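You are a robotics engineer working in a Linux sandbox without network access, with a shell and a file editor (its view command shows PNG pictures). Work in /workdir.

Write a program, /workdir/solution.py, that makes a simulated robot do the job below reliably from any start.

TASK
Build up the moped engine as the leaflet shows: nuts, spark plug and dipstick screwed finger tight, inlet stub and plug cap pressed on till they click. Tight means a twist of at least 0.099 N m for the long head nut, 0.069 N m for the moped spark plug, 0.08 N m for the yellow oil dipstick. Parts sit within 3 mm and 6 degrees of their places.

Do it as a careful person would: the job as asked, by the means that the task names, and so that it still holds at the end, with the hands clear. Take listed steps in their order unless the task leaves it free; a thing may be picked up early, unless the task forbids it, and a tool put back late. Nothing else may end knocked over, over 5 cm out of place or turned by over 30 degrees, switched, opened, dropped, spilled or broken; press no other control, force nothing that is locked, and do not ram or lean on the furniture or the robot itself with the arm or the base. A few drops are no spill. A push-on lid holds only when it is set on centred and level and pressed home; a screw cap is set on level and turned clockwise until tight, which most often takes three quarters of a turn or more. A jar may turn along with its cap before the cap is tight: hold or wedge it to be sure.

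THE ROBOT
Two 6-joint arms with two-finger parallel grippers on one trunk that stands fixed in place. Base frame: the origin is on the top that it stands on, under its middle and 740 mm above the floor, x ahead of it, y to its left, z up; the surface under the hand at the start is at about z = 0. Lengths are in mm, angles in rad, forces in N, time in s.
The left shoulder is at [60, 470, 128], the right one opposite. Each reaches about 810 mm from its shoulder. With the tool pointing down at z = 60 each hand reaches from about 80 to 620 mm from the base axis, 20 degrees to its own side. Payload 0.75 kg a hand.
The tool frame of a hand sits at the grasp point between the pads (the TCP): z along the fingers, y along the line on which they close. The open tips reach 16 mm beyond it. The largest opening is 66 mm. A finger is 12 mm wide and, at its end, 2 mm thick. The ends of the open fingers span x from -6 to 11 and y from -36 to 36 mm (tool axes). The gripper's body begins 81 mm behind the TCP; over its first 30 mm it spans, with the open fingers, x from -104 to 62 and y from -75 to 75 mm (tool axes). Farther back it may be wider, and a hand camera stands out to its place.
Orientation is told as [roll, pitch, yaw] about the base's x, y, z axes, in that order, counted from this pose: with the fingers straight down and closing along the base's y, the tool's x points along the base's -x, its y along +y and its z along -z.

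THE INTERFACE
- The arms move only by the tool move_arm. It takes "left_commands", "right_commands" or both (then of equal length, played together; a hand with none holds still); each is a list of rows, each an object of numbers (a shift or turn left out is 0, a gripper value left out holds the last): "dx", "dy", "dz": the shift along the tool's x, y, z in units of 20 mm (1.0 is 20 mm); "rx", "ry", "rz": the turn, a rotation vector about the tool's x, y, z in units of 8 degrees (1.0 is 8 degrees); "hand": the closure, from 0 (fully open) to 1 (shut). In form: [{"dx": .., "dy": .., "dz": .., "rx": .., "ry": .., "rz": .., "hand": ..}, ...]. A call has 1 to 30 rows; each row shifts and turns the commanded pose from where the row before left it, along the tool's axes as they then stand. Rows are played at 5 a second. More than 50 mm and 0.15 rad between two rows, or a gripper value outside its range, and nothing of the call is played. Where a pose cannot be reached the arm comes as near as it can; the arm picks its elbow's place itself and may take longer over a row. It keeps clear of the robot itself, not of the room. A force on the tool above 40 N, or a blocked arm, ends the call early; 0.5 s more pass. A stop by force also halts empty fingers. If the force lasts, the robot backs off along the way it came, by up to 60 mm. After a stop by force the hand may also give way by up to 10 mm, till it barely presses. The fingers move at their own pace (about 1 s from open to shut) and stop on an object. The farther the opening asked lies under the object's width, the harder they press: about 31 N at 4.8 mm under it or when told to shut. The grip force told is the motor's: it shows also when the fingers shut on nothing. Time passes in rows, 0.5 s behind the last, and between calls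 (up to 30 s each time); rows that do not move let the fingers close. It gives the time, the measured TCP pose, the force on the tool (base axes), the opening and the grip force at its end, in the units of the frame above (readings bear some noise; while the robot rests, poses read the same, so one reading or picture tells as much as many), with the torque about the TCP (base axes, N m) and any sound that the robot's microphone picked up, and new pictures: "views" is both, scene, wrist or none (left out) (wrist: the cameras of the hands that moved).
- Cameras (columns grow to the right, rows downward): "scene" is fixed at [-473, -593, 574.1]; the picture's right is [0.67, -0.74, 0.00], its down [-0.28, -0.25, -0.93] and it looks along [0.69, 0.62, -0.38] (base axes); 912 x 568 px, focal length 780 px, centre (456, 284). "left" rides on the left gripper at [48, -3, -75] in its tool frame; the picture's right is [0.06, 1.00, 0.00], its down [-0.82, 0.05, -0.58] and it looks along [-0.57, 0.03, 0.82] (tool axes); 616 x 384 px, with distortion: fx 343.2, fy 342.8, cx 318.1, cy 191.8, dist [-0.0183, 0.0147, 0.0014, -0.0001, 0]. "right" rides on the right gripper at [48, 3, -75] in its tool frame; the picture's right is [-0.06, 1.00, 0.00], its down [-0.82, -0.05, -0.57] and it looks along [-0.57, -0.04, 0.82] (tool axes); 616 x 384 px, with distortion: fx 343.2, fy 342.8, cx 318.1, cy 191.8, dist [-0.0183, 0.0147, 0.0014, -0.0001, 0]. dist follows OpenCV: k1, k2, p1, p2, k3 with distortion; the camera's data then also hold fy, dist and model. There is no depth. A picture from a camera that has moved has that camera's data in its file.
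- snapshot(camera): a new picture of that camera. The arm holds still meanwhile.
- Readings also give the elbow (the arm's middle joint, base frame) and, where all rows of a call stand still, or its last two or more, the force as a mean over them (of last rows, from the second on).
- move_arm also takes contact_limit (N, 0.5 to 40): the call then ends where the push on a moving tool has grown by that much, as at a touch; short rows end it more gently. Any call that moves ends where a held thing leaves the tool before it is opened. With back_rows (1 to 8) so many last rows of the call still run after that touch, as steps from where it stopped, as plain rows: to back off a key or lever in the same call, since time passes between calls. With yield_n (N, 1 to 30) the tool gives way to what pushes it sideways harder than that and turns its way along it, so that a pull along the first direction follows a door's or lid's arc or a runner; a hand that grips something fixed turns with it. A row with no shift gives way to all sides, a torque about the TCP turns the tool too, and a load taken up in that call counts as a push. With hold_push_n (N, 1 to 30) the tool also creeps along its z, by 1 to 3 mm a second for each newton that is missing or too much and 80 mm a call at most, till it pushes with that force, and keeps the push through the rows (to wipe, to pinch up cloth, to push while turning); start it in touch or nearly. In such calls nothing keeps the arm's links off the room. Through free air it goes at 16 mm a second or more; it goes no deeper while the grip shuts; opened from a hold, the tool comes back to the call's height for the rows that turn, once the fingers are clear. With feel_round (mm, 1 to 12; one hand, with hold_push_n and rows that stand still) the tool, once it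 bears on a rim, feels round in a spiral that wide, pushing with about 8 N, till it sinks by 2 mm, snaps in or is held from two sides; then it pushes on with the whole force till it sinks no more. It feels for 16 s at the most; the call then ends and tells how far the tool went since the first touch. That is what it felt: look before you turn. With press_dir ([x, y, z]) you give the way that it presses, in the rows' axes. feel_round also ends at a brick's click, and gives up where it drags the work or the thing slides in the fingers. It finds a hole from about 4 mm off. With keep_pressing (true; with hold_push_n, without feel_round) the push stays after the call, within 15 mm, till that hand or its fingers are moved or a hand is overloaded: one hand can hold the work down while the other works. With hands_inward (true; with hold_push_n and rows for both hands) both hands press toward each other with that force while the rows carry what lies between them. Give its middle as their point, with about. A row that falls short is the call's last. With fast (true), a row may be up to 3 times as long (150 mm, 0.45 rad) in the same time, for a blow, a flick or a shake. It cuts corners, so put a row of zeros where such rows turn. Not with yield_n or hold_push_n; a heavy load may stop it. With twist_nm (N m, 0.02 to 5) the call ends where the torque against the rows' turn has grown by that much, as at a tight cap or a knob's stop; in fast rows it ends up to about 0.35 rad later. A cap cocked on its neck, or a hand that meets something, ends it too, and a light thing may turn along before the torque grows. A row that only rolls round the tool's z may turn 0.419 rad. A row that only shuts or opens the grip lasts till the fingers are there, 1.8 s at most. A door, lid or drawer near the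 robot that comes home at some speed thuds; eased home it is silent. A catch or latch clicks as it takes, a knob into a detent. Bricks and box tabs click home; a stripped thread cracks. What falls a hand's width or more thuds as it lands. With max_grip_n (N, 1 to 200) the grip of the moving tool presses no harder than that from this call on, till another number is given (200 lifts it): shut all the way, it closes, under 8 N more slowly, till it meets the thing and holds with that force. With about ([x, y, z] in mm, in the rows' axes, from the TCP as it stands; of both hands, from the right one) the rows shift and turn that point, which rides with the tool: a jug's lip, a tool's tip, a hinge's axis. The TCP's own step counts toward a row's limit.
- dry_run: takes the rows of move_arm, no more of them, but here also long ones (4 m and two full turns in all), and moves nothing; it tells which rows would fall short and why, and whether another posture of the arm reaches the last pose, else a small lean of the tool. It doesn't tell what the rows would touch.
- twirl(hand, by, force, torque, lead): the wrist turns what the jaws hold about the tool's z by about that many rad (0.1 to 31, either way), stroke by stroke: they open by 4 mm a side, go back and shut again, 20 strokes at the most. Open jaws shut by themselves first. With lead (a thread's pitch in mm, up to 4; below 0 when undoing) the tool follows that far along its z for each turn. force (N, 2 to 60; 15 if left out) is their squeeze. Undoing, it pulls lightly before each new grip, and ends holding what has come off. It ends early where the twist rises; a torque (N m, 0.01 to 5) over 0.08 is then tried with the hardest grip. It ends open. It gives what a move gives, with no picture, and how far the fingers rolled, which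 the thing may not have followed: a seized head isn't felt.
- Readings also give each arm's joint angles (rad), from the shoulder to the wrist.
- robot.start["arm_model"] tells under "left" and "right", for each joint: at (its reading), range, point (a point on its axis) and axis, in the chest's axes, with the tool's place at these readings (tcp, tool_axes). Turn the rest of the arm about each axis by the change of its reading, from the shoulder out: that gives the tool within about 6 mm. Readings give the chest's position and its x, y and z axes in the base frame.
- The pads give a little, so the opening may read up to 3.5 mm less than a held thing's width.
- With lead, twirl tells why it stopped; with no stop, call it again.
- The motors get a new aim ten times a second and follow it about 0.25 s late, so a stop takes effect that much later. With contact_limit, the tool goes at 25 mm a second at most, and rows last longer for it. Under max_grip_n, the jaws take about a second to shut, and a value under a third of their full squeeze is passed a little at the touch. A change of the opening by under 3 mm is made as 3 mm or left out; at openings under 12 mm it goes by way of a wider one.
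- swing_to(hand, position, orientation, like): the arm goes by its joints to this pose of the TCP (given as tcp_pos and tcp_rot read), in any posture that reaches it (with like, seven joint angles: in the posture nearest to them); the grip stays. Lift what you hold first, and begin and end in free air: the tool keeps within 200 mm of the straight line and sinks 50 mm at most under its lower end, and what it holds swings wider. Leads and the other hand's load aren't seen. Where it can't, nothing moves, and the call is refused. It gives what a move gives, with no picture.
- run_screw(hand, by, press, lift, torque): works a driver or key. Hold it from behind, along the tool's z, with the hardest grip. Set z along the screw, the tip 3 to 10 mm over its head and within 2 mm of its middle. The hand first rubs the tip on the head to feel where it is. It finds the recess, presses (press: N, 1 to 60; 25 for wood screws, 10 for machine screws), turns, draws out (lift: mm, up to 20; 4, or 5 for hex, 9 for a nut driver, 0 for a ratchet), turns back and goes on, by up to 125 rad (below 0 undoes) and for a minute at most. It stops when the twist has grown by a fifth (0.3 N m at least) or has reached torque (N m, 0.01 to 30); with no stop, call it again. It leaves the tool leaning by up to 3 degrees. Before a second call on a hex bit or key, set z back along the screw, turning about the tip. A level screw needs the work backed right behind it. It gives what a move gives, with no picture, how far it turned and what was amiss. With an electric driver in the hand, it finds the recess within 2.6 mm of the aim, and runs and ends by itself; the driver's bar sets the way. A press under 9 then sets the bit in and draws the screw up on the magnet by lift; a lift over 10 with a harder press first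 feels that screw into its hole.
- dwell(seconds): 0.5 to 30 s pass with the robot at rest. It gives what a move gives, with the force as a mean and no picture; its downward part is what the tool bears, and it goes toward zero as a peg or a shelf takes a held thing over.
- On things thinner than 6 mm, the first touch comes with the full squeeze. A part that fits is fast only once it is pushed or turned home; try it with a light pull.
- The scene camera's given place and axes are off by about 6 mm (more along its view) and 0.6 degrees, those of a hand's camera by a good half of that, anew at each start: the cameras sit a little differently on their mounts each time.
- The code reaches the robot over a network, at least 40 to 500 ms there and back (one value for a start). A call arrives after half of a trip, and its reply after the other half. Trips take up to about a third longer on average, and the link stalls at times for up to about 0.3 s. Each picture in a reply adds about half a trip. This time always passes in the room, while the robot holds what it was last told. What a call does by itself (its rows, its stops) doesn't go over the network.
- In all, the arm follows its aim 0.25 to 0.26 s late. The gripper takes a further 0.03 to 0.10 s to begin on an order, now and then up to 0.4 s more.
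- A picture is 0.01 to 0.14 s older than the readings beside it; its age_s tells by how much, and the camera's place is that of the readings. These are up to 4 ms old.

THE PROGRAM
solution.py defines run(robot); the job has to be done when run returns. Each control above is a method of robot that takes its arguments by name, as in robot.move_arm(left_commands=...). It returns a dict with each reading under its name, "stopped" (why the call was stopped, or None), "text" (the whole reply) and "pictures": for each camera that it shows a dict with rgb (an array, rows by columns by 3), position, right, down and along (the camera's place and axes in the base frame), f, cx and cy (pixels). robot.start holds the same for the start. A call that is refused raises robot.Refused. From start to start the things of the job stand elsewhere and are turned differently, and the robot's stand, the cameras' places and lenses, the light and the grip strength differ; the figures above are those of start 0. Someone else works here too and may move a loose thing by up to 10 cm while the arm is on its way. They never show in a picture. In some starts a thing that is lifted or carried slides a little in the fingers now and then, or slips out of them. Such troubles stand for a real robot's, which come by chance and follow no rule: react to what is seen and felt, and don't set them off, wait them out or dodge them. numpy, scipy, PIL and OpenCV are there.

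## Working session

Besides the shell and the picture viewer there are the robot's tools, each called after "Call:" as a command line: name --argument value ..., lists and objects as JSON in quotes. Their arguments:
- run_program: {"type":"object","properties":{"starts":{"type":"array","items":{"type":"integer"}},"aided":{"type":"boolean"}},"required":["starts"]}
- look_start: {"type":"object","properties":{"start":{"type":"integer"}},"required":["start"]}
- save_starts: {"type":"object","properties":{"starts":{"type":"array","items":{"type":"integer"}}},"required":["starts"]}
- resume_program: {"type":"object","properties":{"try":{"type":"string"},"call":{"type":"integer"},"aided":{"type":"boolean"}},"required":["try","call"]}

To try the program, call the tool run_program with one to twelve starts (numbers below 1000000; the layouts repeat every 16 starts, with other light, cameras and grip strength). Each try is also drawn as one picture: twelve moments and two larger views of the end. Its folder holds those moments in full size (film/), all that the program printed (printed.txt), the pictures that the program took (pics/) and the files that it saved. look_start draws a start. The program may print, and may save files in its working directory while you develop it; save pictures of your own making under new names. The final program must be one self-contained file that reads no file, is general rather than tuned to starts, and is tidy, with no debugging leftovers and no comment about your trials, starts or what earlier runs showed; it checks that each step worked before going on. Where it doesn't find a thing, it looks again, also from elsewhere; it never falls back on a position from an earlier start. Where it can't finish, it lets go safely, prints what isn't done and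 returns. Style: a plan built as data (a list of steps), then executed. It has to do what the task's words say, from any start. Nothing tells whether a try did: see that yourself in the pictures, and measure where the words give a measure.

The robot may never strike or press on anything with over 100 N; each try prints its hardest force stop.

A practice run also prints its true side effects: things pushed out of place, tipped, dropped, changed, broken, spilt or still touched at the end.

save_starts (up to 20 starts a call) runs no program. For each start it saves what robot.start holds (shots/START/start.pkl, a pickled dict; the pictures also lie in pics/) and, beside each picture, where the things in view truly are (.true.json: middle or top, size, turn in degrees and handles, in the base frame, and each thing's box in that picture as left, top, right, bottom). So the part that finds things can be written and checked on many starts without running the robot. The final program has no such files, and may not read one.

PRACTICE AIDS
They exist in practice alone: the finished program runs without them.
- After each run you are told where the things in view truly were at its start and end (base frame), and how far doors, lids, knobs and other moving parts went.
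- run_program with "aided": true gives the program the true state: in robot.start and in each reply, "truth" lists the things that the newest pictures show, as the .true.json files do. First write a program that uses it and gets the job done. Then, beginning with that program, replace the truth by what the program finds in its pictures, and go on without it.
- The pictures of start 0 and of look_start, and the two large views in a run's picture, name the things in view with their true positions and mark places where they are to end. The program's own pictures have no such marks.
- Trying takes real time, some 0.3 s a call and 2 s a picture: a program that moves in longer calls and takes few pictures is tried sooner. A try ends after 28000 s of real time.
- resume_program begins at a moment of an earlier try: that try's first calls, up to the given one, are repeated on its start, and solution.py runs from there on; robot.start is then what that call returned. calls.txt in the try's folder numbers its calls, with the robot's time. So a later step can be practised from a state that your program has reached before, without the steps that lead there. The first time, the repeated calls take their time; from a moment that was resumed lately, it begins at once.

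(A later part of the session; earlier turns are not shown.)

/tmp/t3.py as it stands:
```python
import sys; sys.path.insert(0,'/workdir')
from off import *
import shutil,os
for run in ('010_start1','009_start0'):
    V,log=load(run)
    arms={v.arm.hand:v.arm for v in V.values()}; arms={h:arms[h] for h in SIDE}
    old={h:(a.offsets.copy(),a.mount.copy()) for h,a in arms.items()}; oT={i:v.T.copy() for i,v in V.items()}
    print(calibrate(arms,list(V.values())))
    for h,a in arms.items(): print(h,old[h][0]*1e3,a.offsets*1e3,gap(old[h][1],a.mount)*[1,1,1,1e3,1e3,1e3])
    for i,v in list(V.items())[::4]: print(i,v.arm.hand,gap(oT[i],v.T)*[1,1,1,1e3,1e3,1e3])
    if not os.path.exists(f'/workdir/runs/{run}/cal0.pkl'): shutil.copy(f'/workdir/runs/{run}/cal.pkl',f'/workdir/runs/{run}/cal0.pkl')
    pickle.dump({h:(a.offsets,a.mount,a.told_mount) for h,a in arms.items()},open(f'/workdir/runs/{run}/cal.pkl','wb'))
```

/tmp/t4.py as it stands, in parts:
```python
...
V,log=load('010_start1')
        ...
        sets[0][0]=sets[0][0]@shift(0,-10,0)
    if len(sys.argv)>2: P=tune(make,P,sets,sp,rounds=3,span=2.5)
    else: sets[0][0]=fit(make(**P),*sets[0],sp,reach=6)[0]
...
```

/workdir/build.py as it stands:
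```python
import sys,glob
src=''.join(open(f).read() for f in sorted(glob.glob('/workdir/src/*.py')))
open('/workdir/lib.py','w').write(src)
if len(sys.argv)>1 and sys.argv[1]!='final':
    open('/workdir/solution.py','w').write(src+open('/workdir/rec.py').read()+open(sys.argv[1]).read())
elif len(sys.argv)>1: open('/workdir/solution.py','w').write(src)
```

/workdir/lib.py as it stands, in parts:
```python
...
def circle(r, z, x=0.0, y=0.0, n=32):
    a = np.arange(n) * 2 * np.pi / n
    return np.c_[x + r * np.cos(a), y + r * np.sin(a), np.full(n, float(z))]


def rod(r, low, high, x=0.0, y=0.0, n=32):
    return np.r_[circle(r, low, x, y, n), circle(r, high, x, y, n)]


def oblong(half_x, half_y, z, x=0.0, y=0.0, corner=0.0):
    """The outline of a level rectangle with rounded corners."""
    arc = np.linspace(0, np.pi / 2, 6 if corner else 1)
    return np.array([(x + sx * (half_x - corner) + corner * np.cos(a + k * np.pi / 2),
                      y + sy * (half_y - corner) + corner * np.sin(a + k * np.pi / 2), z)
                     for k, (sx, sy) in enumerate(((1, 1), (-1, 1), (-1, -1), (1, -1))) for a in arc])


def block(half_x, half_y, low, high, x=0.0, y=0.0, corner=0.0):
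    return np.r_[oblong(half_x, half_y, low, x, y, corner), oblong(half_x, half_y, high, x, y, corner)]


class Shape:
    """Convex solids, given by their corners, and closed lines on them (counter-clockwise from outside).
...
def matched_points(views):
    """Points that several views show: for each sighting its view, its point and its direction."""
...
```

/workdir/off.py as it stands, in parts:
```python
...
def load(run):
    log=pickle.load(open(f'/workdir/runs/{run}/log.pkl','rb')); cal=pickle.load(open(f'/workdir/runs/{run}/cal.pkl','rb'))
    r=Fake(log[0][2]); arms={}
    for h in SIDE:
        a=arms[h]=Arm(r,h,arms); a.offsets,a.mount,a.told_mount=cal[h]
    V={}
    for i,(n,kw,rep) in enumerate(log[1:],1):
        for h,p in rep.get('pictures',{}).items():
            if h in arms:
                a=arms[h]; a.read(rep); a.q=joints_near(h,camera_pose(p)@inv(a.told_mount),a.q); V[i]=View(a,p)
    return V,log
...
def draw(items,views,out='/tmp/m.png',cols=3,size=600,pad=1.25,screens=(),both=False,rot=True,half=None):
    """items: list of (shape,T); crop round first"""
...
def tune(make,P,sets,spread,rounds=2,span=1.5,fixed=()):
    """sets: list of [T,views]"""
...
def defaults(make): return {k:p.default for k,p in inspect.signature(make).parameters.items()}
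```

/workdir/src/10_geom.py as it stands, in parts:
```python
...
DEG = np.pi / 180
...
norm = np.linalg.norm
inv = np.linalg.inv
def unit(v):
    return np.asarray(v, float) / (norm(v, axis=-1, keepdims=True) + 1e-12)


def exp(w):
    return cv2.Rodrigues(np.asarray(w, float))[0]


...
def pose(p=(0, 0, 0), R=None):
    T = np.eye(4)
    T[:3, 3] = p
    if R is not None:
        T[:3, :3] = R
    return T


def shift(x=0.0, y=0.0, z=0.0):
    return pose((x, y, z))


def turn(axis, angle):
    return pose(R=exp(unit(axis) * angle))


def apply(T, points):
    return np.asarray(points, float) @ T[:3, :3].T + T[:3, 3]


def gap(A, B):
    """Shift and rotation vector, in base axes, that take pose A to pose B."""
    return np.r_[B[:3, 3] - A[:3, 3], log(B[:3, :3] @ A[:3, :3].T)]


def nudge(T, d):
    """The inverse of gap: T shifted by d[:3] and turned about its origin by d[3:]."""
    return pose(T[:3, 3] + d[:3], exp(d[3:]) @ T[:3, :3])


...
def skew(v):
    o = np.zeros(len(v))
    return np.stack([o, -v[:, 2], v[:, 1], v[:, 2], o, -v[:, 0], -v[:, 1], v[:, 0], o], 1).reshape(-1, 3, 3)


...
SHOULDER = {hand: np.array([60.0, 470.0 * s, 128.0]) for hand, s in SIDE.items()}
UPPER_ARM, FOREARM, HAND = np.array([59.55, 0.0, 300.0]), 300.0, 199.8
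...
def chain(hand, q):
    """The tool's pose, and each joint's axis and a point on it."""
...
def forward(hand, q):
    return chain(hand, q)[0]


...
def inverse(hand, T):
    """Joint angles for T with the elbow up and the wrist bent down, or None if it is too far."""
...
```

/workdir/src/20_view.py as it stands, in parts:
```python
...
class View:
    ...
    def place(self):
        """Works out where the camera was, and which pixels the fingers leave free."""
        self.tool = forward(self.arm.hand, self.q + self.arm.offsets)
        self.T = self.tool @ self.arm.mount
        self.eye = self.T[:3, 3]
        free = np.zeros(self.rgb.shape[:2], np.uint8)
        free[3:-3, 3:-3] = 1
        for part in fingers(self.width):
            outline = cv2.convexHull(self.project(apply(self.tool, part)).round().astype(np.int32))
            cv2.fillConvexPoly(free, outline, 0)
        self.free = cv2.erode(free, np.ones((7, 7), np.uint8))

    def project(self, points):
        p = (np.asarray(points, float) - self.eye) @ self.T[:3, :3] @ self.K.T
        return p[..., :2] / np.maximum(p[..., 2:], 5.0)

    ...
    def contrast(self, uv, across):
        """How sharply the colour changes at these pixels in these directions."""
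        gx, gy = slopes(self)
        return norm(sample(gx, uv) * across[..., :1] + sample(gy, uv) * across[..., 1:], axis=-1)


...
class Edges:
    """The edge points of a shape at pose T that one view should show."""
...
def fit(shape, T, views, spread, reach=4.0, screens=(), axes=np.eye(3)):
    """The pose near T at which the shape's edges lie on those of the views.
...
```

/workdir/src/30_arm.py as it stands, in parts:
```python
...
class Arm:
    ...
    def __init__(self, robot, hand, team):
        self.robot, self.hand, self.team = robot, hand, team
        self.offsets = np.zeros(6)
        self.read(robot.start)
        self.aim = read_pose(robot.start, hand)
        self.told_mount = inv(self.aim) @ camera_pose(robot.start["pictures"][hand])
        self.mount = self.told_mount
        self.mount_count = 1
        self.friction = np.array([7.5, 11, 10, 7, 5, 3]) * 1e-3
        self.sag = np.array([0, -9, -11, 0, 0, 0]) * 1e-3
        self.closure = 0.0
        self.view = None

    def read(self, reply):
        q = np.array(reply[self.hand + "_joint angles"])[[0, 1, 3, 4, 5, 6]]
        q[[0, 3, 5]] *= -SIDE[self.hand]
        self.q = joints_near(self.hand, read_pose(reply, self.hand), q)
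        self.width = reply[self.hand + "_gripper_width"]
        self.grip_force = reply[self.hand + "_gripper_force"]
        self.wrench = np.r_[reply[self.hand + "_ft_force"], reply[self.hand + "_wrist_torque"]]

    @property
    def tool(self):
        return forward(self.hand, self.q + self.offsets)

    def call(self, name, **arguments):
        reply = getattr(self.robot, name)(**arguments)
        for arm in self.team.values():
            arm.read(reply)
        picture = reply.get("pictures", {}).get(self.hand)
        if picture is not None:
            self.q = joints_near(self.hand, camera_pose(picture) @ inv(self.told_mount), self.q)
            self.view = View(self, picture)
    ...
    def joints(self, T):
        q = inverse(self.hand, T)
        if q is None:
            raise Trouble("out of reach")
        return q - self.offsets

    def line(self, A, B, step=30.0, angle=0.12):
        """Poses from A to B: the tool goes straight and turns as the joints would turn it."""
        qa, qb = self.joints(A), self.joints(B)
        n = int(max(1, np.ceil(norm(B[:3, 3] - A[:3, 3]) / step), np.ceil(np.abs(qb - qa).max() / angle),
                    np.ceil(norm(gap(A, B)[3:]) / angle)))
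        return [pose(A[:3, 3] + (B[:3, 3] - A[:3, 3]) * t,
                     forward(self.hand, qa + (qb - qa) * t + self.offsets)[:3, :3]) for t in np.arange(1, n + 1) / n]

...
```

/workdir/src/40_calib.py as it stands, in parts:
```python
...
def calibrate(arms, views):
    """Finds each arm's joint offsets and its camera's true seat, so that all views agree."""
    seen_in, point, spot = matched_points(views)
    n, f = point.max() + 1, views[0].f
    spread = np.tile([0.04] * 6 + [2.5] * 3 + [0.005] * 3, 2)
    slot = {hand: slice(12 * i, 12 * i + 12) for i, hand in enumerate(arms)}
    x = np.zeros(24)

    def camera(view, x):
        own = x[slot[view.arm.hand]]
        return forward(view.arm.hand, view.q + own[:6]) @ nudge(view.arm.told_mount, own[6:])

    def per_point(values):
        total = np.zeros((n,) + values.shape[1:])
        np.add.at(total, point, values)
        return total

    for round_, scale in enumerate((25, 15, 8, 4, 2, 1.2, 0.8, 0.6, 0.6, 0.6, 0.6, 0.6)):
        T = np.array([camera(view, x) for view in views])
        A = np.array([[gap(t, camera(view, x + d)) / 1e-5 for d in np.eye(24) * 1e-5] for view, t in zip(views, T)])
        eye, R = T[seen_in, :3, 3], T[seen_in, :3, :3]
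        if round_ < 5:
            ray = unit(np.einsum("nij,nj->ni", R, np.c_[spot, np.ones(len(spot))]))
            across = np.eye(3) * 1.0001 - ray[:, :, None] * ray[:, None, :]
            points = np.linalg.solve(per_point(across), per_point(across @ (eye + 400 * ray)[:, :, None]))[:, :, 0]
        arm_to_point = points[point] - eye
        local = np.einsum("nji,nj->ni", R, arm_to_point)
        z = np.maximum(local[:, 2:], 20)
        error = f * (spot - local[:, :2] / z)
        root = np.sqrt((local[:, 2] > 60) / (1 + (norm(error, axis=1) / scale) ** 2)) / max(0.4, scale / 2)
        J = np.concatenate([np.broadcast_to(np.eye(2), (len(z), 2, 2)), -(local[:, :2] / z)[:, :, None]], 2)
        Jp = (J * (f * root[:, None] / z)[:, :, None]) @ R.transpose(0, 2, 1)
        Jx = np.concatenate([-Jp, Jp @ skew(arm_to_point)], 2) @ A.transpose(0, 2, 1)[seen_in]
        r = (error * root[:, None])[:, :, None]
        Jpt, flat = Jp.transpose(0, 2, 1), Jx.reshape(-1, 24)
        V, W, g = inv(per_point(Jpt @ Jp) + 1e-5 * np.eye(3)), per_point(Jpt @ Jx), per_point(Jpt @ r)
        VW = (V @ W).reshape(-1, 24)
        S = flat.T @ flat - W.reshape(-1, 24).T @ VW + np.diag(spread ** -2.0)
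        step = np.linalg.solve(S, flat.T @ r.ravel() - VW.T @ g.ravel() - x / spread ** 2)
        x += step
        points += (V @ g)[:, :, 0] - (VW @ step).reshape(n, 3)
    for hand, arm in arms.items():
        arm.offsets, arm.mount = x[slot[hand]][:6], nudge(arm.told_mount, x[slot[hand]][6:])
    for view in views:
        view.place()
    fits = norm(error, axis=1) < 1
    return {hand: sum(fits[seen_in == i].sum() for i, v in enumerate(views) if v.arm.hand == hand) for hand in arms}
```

View /tmp/m.png

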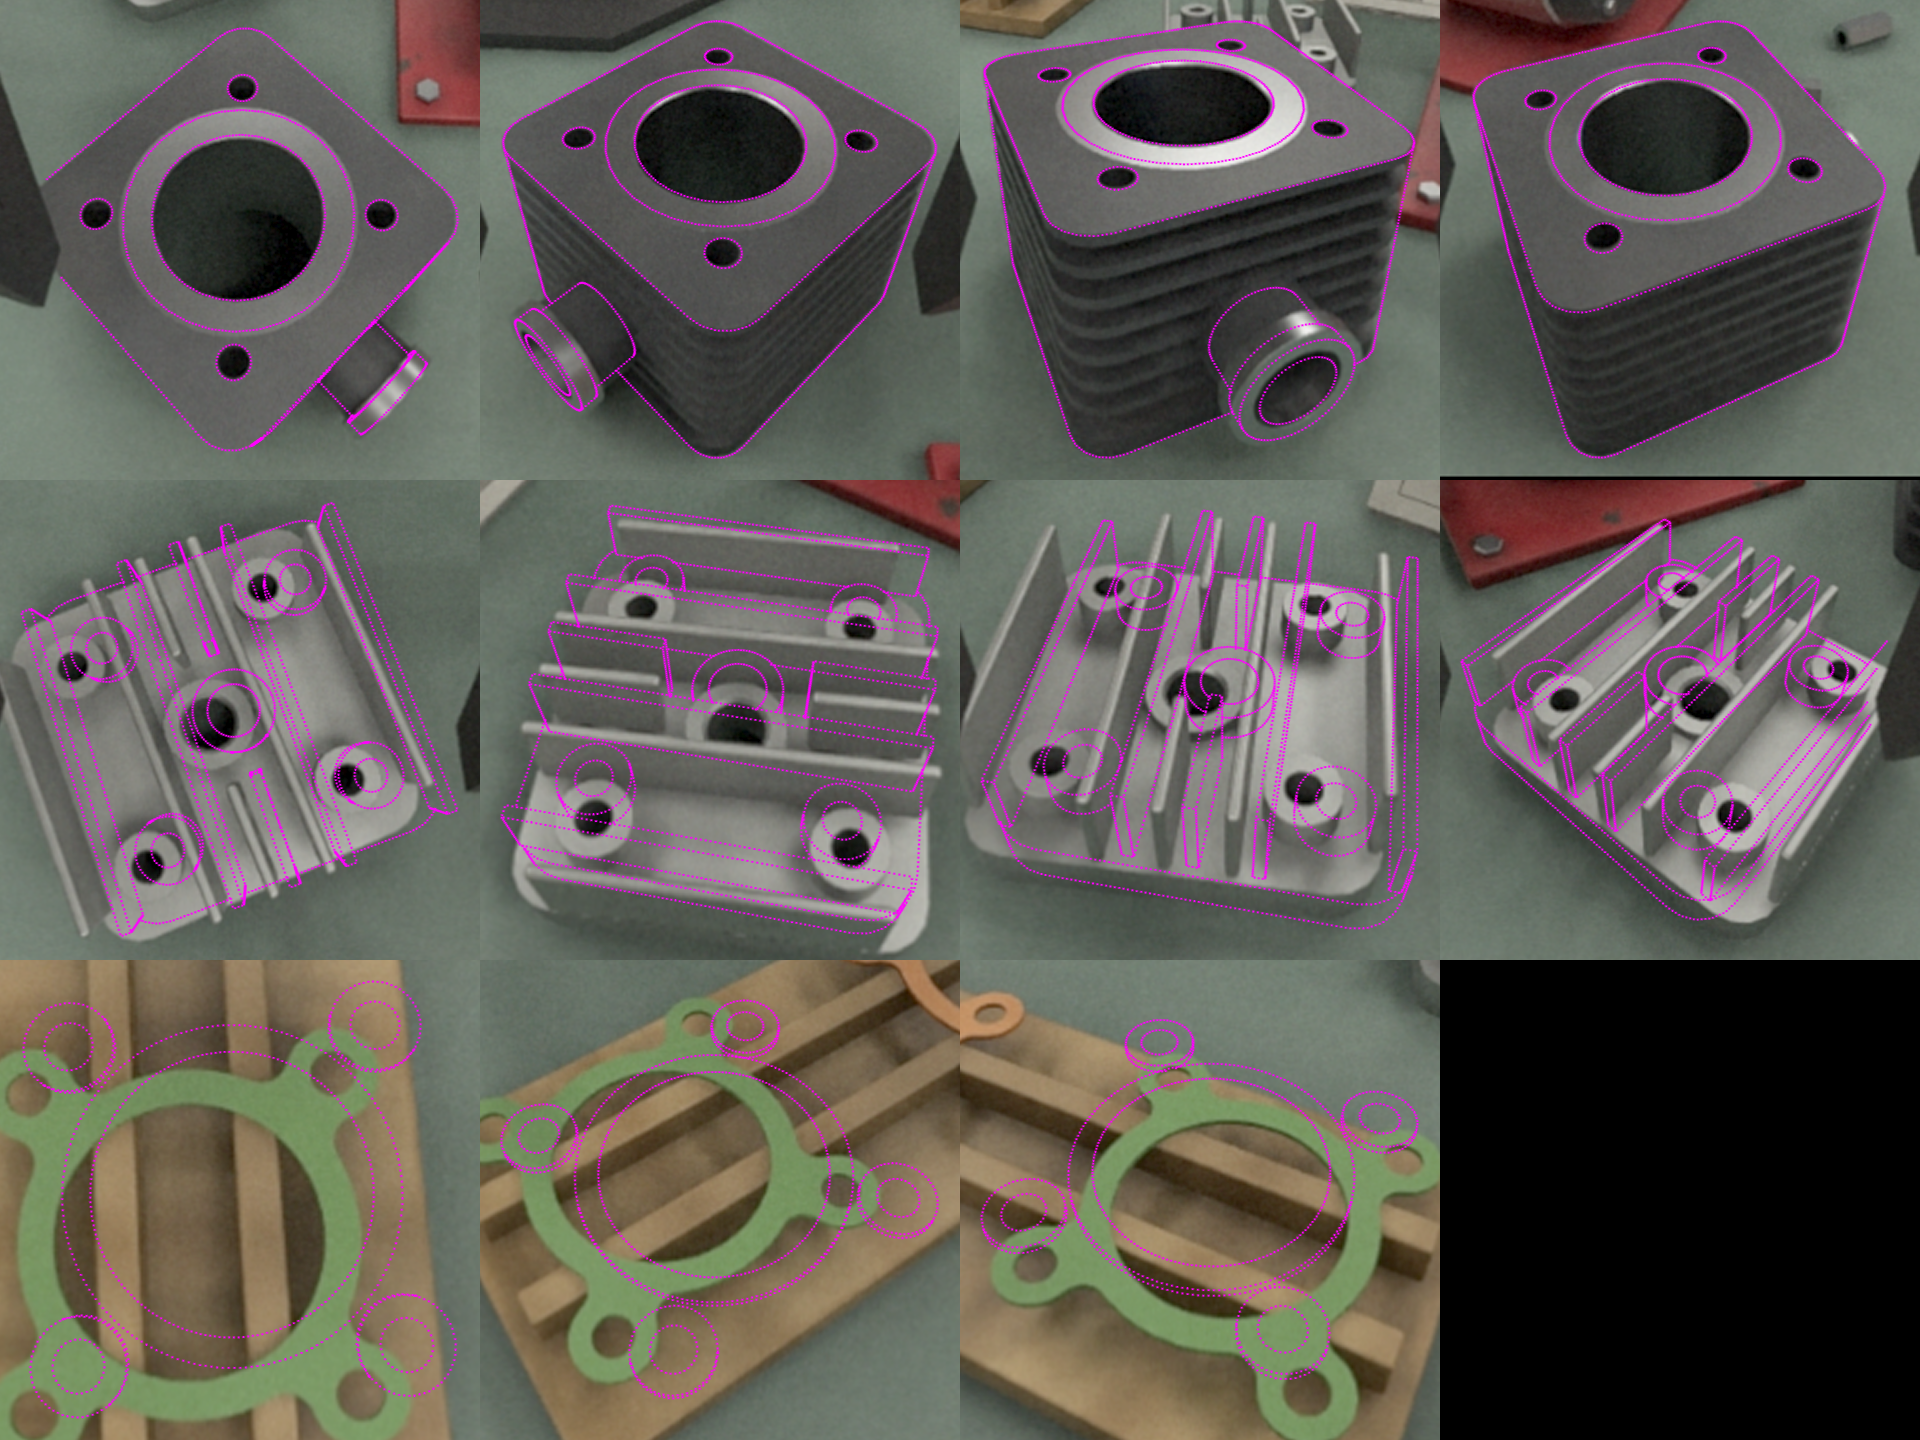

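```bash
cd /workdir && cat >> off.py <<'EOF'
def slide(shape,T,views,span=14,step=1.0):
    g=np.arange(-span,span+.1,step); G=np.stack(np.meshgrid(g,g),-1).reshape(-1,2); G=np.c_[G,np.zeros(len(G))]
    sc=0
    for v in views:
        e=Edges(shape,T,v); k=max(1,len(e.uv)//200)
        c=v.contrast(v.project(e.points[::k]+G[:,None]),e.across[::k]); sc=sc+(c/(c+2.5)*e.pixels[::k]).sum(1)
    return pose(G[np.argmax(sc)])@T
EOF
sed -i 's/^    if len(sys.argv)>2: P=tune/    for s in sets: T0=s[0]; s[0]=slide(make(**P),*s); print(k,"moved",s[0][:3,3]-T0[:3,3])\n&/' /tmp/t4.py; time python3 /tmp/t4.py bhg 1; python3 - <<'EOF'
import pickle
for r in ('010_start1','009_start0'):
    l=pickle.load(open(f'/workdir/runs/{r}/log.pkl','rb')); s=l[0][2]
    print({k:v for k,v in s.items() if 'chest' in k}); print(s['arm_model']['left'])
EOF
```

```text
b moved [-4.  3.  0.]
pose [152.64 234.22   0.21] yaw 138.4 z [0. 0. 1.] q 0.69 7453
{'h': 45.83, 'c': 11.75, 'top': 69.92, 'ro': 33.25, 'ri': 23.58, 'hole': 4.08, 'er': 10.0, 'ez': 29.92, 'fr': 11.42, 'fy': 60.0, 'ei': 10.83}
h moved [-5.  7.  0.]
pose [318.63 271.83  -0.25] yaw 26.2 z [ 0.01 -0.    1.  ] q 0.61 14898
{'h': 46.0, 'c': 11.67, 'base': 11.25, 'br': 8.67, 'bt': 21.75, 'hole': 4.3, 'cr': 7.5, 'ct': 15.42, 'ci': 7.42, 't': 1.05, 'oy': 43.92, 'ox': 37.42, 'ot': 32.75, 'iy': 14.33, 'ix': 44.5, 'it': 35.25, 'm0': 17.25, 'm1': 44.5, 'mt': 35.25}
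g moved [-9.  7.  0.]
g moved [-10.   9.   0.]
pose [340.18 438.69  22.4 ] yaw 7.0 z [0.01 0.01 1.  ] q 0.65 4939
pose [449.67 452.07  21.34] yaw 7.0 z [0.   0.01 1.  ] q 0.62 4415
{'ro': 30.5, 'ri': 24.0, 'er': 8.72, 'hole': 4.08, 's': 27.58}
{'chest position': [-0.0, 0.0, 128.0], 'chest axes': [[1.0, 0.0, 0.0], [0.0, 1.0, 0.0], [0.0, 0.0, 1.0]]}
{'at': [0.85992, 0.04433, 0.0, 1.24302, 0.00087, 1.87501, 0.85661], 'range': [[-3.05433, 3.05433], [-1.81514, 1.22173], [0.0, 0.0], [0.03491, 3.10669], [-3.05433, 3.05433], [-1.8326, 2.19911], [-3.05433, 3.05433]], 'point': [[60.0, 470.0, -48.0], [60.0, 470.0, 0.0], [60.0, 470.0, 0.0], [107.5, 414.8, 297.1], [232.8, 269.3, 353.0], [295.4, 196.6, 381.0], [293.9, 198.1, 276.3]], 'axis': [[0.0, 0.0, -1.0], [0.7578, 0.6525, 0.0], [0.0, 0.0, 0.0], [0.7578, 0.6525, 0.0], [-0.6264, 0.7276, -0.2796], [0.758, 0.6523, -0.0008], [0.0141, -0.0152, 0.9998]], 'slides': [False, False, False, False, False, False, False], 'tcp': [292.7, 199.6, 181.3], 'tool_axes': [[-0.9999, 0.0027, 0.0134], [0.0029, 0.9999, 0.0152], [-0.0133, 0.0152, -0.9998]]}
{'chest position': [0.1, 0.1, 127.9], 'chest axes': [[1.0, -0.0004, 0.0], [0.0004, 1.0, 0.0], [0.0, 0.0, 1.0]]}
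{'at': [1.03969, 0.16895, 0.0, 1.08036, 0.00035, 1.91358, 1.03585], 'range': [[-3.05433, 3.05433], [-1.81514, 1.22173], [0.0, 0.0], [0.03491, 3.10669], [-3.05433, 3.05433], [-1.8326, 2.19911], [-3.05433, 3.05433]], 'point': [[60.0, 470.0, -48.0], [60.0, 470.0, 0.0], [60.0, 470.0, 0.0], [115.3, 375.9, 285.7], [211.4, 212.3, 348.9], [259.4, 130.4, 380.5], [258.3, 132.4, 275.8]], 'axis': [[0.0, 0.0, -1.0], [0.8623, 0.5065, 0.0], [0.0, 0.0, 0.0], [0.8623, 0.5065, 0.0], [-0.4805, 0.8181, -0.3159], [0.8623, 0.5064, -0.0003], [0.0111, -0.0184, 0.9998]], 'slides': [False, False, False, False, False, False, False], 'tcp': [257.3, 134.1, 180.8], 'tool_axes': [[-0.9999, 0.0031, 0.0104], [0.0033, 0.9998, 0.0183], [-0.0103, 0.0184, -0.9998]]}
real	0m35.073s
user	0m34.917s
sys	0m0.222s
```

View /tmp/m.png

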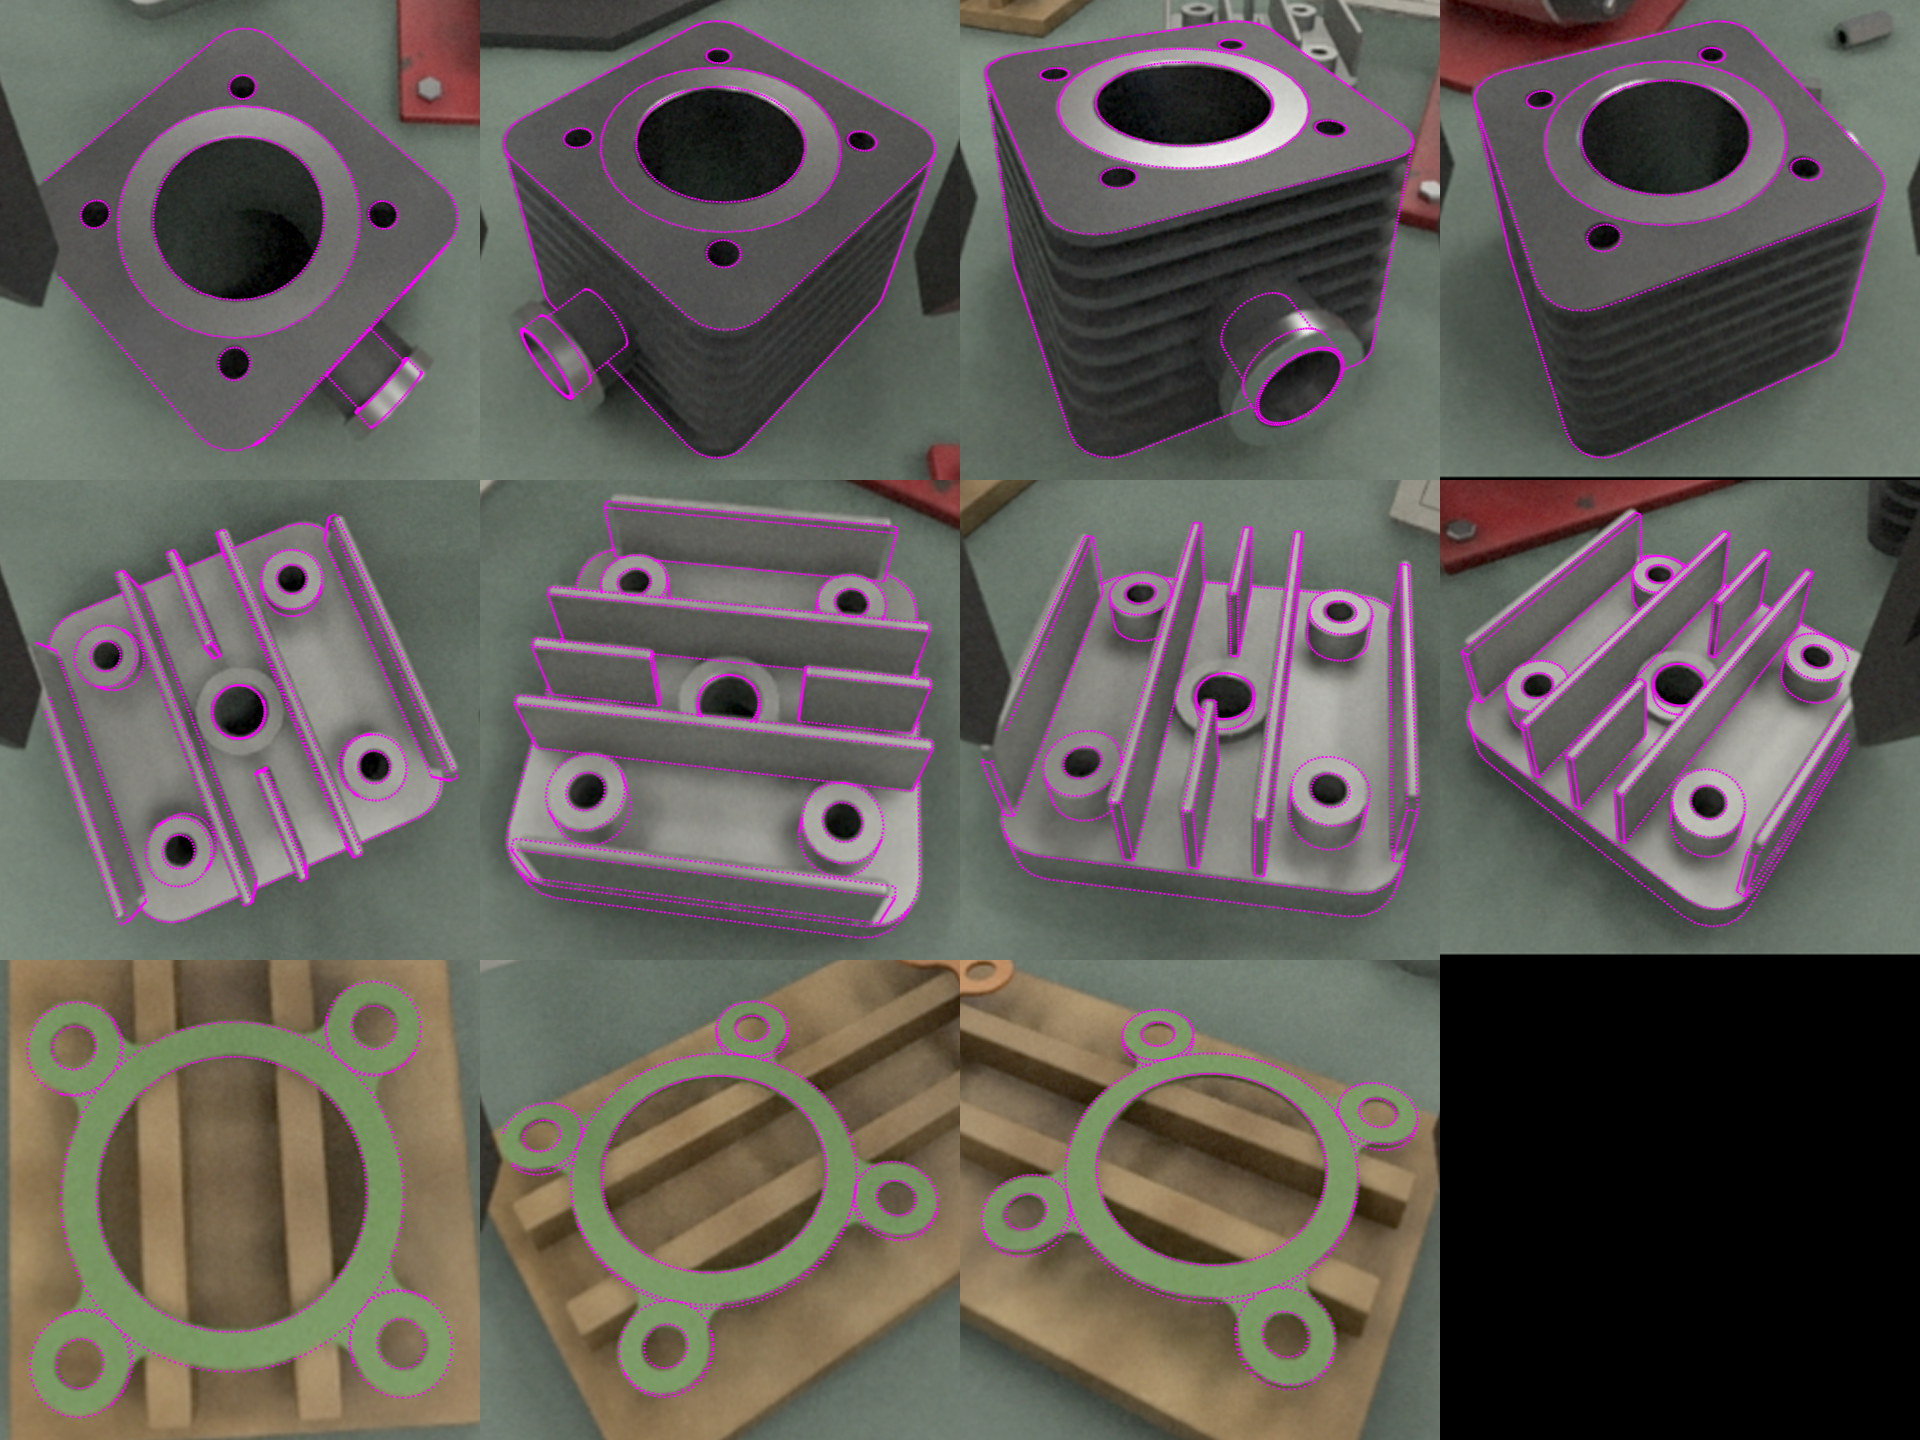

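```bash
cd /workdir && cat > an7.py <<'EOF'
import sys; sys.path.insert(0,'/workdir')
from off import *
import os
def chain2(hand,q,l):
    R1 = exp(Z * q[0]) @ exp(Y * q[1]); R2 = R1 @ exp(Y * q[2]); R3 = R2 @ exp(Z * q[3]); R4 = R3 @ exp(Y * q[4]) @ exp(Z * q[5])
    elbow = SHOULDER[hand] + R1 @ (UPPER_ARM+l[:3]); wrist = elbow + R2@(Z*FOREARM+l[3:6])
    return pose(wrist + R4[:, 2] * HAND, R4)
def wt(hand,q):
    T, axes, points = chain(hand, q)
    masses = [((points[1] + points[2]) / 2, 0.8, 2), ((points[2] + points[4]) / 2, 0.8, 3),(points[4] + 80 * T[:3, 2], 0.9, 5)]
    torque = np.zeros(6)
    for p, kg, n in masses: torque[:n] += (np.cross(p - points[:n], -9.81e-3 * kg * Z) * axes[:n]).sum(1)
    return torque
N=38
def cal(views,M,spread1):
    seen_in, point, spot = M
    n, f = point.max() + 1, views[0].f
    spread=np.tile(spread1,2); act=np.flatnonzero(spread>0); spread=spread[act]; K=len(act)
    x=np.zeros(K); W0=[wt(v.arm.hand,v.q) for v in views]
    def camera(i,x):
        view=views[i]; full=np.zeros(2*N); full[act]=x; own=full[:N] if view.arm.hand=='left' else full[N:]
        S=shift(*SHOULDER[view.arm.hand])
        q=view.q+own[:6]+own[24:30]*W0[i]+own[30:36]*(view.q-[0,0,1.2,0,1.8,0])
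        return S@nudge(np.eye(4),own[12:18])@inv(S)@chain2(view.arm.hand,q,own[18:24])@nudge(view.arm.told_mount,own[6:12])
    def per_point(values):
        total = np.zeros((n,) + values.shape[1:]); np.add.at(total, point, values); return total
    for round_, scale in enumerate((25, 15, 8, 4, 2, 1.2, 0.8, 0.6, 0.6, 0.6, 0.6, 0.6,.6,.6)):
        T = np.array([camera(i, x) for i in range(len(views))])
        A = np.array([[gap(t, camera(i, x + d)) / 1e-5 for d in np.eye(K) * 1e-5] for i, t in enumerate(T)])
        eye, R = T[seen_in, :3, 3], T[seen_in, :3, :3]
        if round_ < 5:
            ray = unit(np.einsum("nij,nj->ni", R, np.c_[spot, np.ones(len(spot))]))
            across = np.eye(3) * 1.0001 - ray[:, :, None] * ray[:, None, :]
            points = np.linalg.solve(per_point(across), per_point(across @ (eye + 400 * ray)[:, :, None]))[:, :, 0]
        arm_to_point = points[point] - eye
        local = np.einsum("nji,nj->ni", R, arm_to_point)
        z = np.maximum(local[:, 2:], 20)
        error = f * (spot - local[:, :2] / z)
        root = np.sqrt((local[:, 2] > 60) / (1 + (norm(error, axis=1) / scale) ** 2)) / max(0.4, scale / 2)
        J = np.concatenate([np.broadcast_to(np.eye(2), (len(z), 2, 2)), -(local[:, :2] / z)[:, :, None]], 2)
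        Jp = (J * (f * root[:, None] / z)[:, :, None]) @ R.transpose(0, 2, 1)
        Jx = np.concatenate([-Jp, Jp @ skew(arm_to_point)], 2) @ A.transpose(0, 2, 1)[seen_in]
        r = (error * root[:, None])[:, :, None]
        Jpt, flat = Jp.transpose(0, 2, 1), Jx.reshape(-1, K)
        V, W, g = inv(per_point(Jpt @ Jp) + 1e-5 * np.eye(3)), per_point(Jpt @ Jx), per_point(Jpt @ r)
        VW = (V @ W).reshape(-1, K)
        S = flat.T @ flat - W.reshape(-1, K).T @ VW + np.diag(spread ** -2.0)
        step = np.linalg.solve(S, flat.T @ r.ravel() - VW.T @ g.ravel() - x / spread ** 2)
        x += step
        points += (V @ g)[:, :, 0] - (VW @ step).reshape(n, 3)
    e=norm(error,axis=1); full=np.zeros(2*N); full[act]=x
    print('  cost',round(np.log1p((np.minimum(e,3)/.6)**2).sum()),'median',round(np.median(e),3))
    return full.reshape(2,N)
run=sys.argv[1]
V,log=load(run); views=list(V.values())
p=f'/tmp/M{run}.pkl'
if not os.path.exists(p): pickle.dump(matched_points(views),open(p,'wb'))
M=pickle.load(open(p,'rb'))
b=np.zeros(N); b[:12]=[.06]*6+[2.5]*3+[.005]*3
for name,sl,val,k in (('plain',slice(0,6),.06,1e3),('base',slice(12,18),[3]*3+[.01]*3,[1]*3+[1e3]*3),('links',slice(18,24),2,1),('flex',slice(24,30),.01,1e3),('gain',slice(30,36),.02,1e3)):
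    s=b.copy(); s[sl]=val; print(name); x=cal(views,M,s); print('  ',x[0,sl]*k,x[1,sl]*k,'\n   offs',x[:,:6].ravel()*1e3)
EOF
time python3 an7.py 010_start1; python3 an7.py 009_start0
```

```text
plain
  cost 5499 median 0.306
   [  1.52   7.17   0.99  55.16  40.17 -31.18] [-10.29   5.81  -3.49  83.62 -28.1  -36.43] 
   offs [  1.52   7.17   0.99  55.16  40.17 -31.18 -10.29   5.81  -3.49  83.62 -28.1  -36.43]
base
  cost 5105 median 0.27
   [-0.04  1.04 -0.81  5.86  3.95 -0.03] [ 0.02 -1.04  0.82  2.62 -3.96 -0.25] 
   offs [ -1.12   1.16  -0.23  56.56  41.57 -32.42  -8.89   9.03   0.73  84.15 -32.22 -36.72]
links
  cost 5214 median 0.281
   [-0.5   0.31 -2.59  0.02  0.31 -0.48] [-0.06  0.44 -0.34 -1.03  0.44 -1.36] 
   offs [ -3.81   5.3    1.29  55.17  41.34 -32.46  -8.7    4.66   1.76  83.53 -32.63 -36.71]
flex
  cost 5200 median 0.279
   [ 0.   -0.07  0.88  6.32  5.69  0.  ] [ 0.    0.09 -0.52 -6.83 -9.64  0.  ] 
   offs [ -0.2    6.6   -4.31  55.86  40.7  -31.76 -12.01   7.37   2.62  84.55 -29.87 -37.2 ]
gain
  cost 5222 median 0.278
   [-0.13 -3.22 -3.29 -5.31 -3.94 -1.57] [ 3.43  5.77  0.47  0.35  0.4  -0.94] 
   offs [ -3.09   3.52   3.21  55.78  39.85 -32.9  -13.56  -3.76   8.08  83.9  -30.32 -35.93]
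plain
  cost 1550 median 0.192
   [ 15.22   0.45   4.78 -38.76  -7.06 -19.81] [-11.51   0.58   4.09  26.76   1.1   12.14] 
   offs [ 15.22   0.45   4.78 -38.76  -7.06 -19.81 -11.51   0.58   4.09  26.76   1.1   12.14]
base
  cost 1510 median 0.181
   [ 0.01  2.26 -0.06 -4.19 -0.9   0.31] [-0.01 -2.27  0.07  4.86  0.89 -0.24] 
   offs [ 11.08   2.61   5.19 -38.8   -8.12 -19.84  -8.58   2.52   4.33  26.89  -0.13  13.25]
links
  cost 1521 median 0.191
   [-0.31  0.08 -1.43 -0.39  0.08 -1.14] [-0.18  0.5  -0.82  0.17  0.5  -0.96] 
   offs [ 11.7   -1.19   5.71 -38.69  -7.75 -20.03  -9.61  -0.61   3.83  26.27   0.7   13.28]
flex
  cost 1528 median 0.188
   [ 0.    0.4   0.43 -4.9  -4.84  0.  ] [ 0.    0.19 -0.25 -3.2  -6.73  0.  ] 
   offs [ 13.56  -5.56   6.11 -38.2   -8.24 -20.22 -11.33  -5.6    9.71  26.64  -0.57  11.45]
gain
  cost 1502 median 0.18
   [-1.77 -1.82 -2.92  2.97  3.84 -0.56] [ 5.6   3.41 -2.53  2.84 -2.58  1.68] 
   offs [  8.08  -4.47  10.81 -38.54  -9.85 -20.09 -14.41 -10.17  10.1   26.63   3.95  15.11]
real	0m52.140s
user	1m33.386s
sys	0m0.429s
```

```bash
cd /workdir && python3 - <<'EOF'
s=open('src/40_calib.py').read()
s=s.replace('''"""Finds each arm's joint offsets and its camera's true seat, so that all views agree."""''','''"""Finds each arm's joint offsets and the true seats of its camera and base, so that all views agree."""''')
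s=s.replace('''    spread = np.tile([0.04] * 6 + [2.5] * 3 + [0.005] * 3, 2)
    slot = {hand: slice(12 * i, 12 * i + 12) for i, hand in enumerate(arms)}
    x = np.zeros(24)

    def camera(view, x):
        own = x[slot[view.arm.hand]]
        return forward(view.arm.hand, view.q + own[:6]) @ nudge(view.arm.told_mount, own[6:])
''','''    spread = np.tile([0.05] * 6 + [2.5] * 3 + [0.005] * 3 + [1.0] * 3 + [0.004] * 3, 2)
    size = len(spread)
    x = np.zeros(size)

    def seats(arm, x):
        offsets, mount, base = x.reshape(2, 3, 6)[int(arm.hand == "right")]
        return offsets, nudge(arm.told_mount, mount), nudge(pose(SHOULDER[arm.hand]), base) @ pose(-SHOULDER[arm.hand])

    def camera(view, x):
        offsets, mount, base = seats(view.arm, x)
        return base @ forward(view.arm.hand, view.q + offsets) @ mount
''')
s=s.replace('np.eye(24)','np.eye(size)').replace('reshape(-1, 24)','reshape(-1, size)')
s=s.replace('''    for hand, arm in arms.items():
        arm.offsets, arm.mount = x[slot[hand]][:6], nudge(arm.told_mount, x[slot[hand]][6:])
''','''    for arm in arms.values():
        arm.offsets, arm.mount, arm.base = seats(arm, x)
''')
open('src/40_calib.py','w').write(s)
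s=open('src/20_view.py').read()
s=s.replace("self.tool = forward(self.arm.hand, self.q + self.arm.offsets)","self.tool = self.arm.tool_for(self.q)")
open('src/20_view.py','w').write(s)
s=open('src/30_arm.py').read()
s=s.replace("        self.offsets = np.zeros(6)\n","        self.offsets, self.base = np.zeros(6), np.eye(4)\n")
s=s.replace('''    @property
    def tool(self):
        return forward(self.hand, self.q + self.offsets)
''','''    def tool_for(self, q):
        return self.base @ forward(self.hand, q + self.offsets)

    @property
    def tool(self):
        return self.tool_for(self.q)
''')
s=s.replace("q = inverse(self.hand, T)","q = inverse(self.hand, inv(self.base) @ T)").replace("forward(self.hand, qa + (qb - qa) * t + self.offsets)","self.tool_for(qa + (qb - qa) * t)")
open('src/30_arm.py','w').write(s)
s=open('off.py').read()
s=s.replace("a.offsets,a.mount,a.told_mount=cal[h]","a.offsets,a.mount,a.told_mount=cal[h][:3]; a.base=cal[h][3] if len(cal[h])>3 else np.eye(4)")
open('off.py','w').write(s)
EOF
python3 build.py; sed -i 's/(a.offsets,a.mount,a.told_mount) for/(a.offsets,a.mount,a.told_mount,a.base) for/' /tmp/t3.py; python3 /tmp/t3.py | grep -v '^[0-9]'
cat > /tmp/t5.py <<'EOF'
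import sys; sys.path.insert(0,'/workdir')
from off import *
V,log=load('010_start1'); W,log0=load('009_start0')
def reed(wx=13.5,wy=9,wt=28,fx=21,fy=18,ft=31,sr=12.5,st=45,si=10,tip=1):
    return Shape([np.r_[oblong(wx,tip,0),oblong(wx,wy,wt)],block(fx,fy,wt,ft),rod(sr,ft,st)],[circle(si,st)],spacing=.7)
def stub(r=17.5,ri=13,h=32,b=18,z0=3,z1=10,z2=22,z3=29):
    return Shape([rod(r,0,h),rod(b,z0,z1),rod(b,z2,z3)],[circle(ri,h)],spacing=.7)
def plug(tr=7,t=12,br=9,b=17,hx=12.1,h=26,cr=6,c=57,er=3,e=67):
    return Shape([rod(tr,0,t),rod(br,t,b),rod(hx,b,h,n=6),rod(cr,h,c,n=20),rod(er,c,e,n=16)],spacing=.7)
def dip(rr=3,r=20,tr=7.5,t=28,fr=14,f=32,px=12,py=6,p=48):
    return Shape([rod(rr,0,r,n=16),rod(tr,r,t),rod(fr,t,f),block(px,py,f,p,corner=2.5)],spacing=.7)
def cap(r=10,h=41,br=6.5,b=52):
    return Shape([rod(r,0,h),rod(br,h,b)],spacing=.7)
def nut(r=7.5,h=27,ri=3.5):
    return Shape([rod(r,0,h,n=6)],[circle(ri,h,n=16),circle(ri,0,n=16)[::-1]],spacing=.7)
def washer(r=8.5,h=3,ri=3.7):
    return Shape([rod(r,0,h)],[circle(ri,h,n=16)],spacing=.7)
C=turn(Z,.019)
def lying(p,yaw,h,roll=0): return pose(p)@turn(Z,yaw*DEG)@turn(Y,np.pi/2)@turn(Z,roll*DEG)@shift(z=-h/2)
jobs={'r':(reed,[[C@pose((134,-90,0))@turn(Z,(28+90)*DEG),[V[i] for i in (43,44,45,46)]]]),
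's':(stub,[[C@pose((172,-244,0)),[V[i] for i in (47,48,49)]]]),
'p':(plug,[[C@pose((381,-240,30))@turn(Z,-90*DEG),[V[i] for i in (50,51,52)]]]),
'd':(dip,[[lying((473,-250,14),-34+180,48),[W[i] for i in (23,24,25,26)]]]),
'c':(cap,[[lying((290,-210,22),200,52),[W[i] for i in (28,29,30,31)]]]),
'n':(nut,[[lying((306,-243,18.5),180,27,30),[W[i] for i in (28,29,30)]],]),
'w':(washer,[[pose((209,-176,20)),[W[i] for i in (29,31,32)]]])}
sp=[5,5,2,.01,.01,.1]
def best(sh,T,vs,spin):
    out=[]
    c=apply(T,sh.corners.mean(0))
    for a in spin[0]:
      for r in spin[1]:
        U=pose(c)@turn(Z,a*DEG)@pose(-c)@T@turn(Z,r*DEG); U=slide(sh,U,vs,span=8); U,q,n=fit(sh,U,vs,sp if len(spin[0])==1 else [5,5,2,.1,.1,.1],reach=2.5); out.append((q,U))
    return max(out,key=lambda o:o[0])[1]
if __name__=='__main__':
  for k in sys.argv[1]:
    make,sets=jobs[k]; P=defaults(make)
    for s in sets: s[0]=best(make(**P),*s,{'d':(range(0,360,15),(0,90)),'c':(range(0,360,15),(0,)),'n':(range(0,180,15),(0,)),'r':((0,),(0,90))}.get(k,((0,),(0,))))
    if len(sys.argv)>2: P=tune(make,P,sets,sp,rounds=3,span=1.5)
    draw([(make(**P),sets[0][0])],sets[0][1],out=f'/tmp/m{k}.png',cols=4,size=440,pad=1.2)
  cv2.imwrite('/tmp/m.png',np.vstack([cv2.imread(f'/tmp/m{k}.png') for k in sys.argv[1]]))
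EOF
time python3 /tmp/t5.py rspd
```

```text
{'left': np.int64(3328), 'right': np.int64(2861)}
left [  1.43   7.2    1.06  55.15  40.   -31.01] [ -1.13   1.2   -0.24  56.55  41.57 -32.32] [ 0.64  0.22 -0.04  0.54 -2.48  0.11]
right [-10.36   5.9   -3.56  83.6  -27.99 -36.  ] [ -9.17   8.93   0.7   84.14 -32.18 -36.6 ] [-0.35  0.29  0.55  0.39  1.53  0.14]
{'left': np.int64(2207), 'right': np.int64(1233)}
left [ 15.05   0.23   4.69 -38.73  -6.85 -19.71] [ 11.7    2.51   5.14 -38.82  -8.01 -19.78] [-0.23 -0.27 -0.46 -0.73  0.96  0.16]
right [-11.36   0.65   3.64  26.75   1.58  12.2 ] [-8.99  2.11  4.34 26.85 -0.   13.09] [-0.16  1.03 -0.24  1.86  1.   -0.26]
real	0m6.666s
user	0m6.850s
sys	0m0.190s
```

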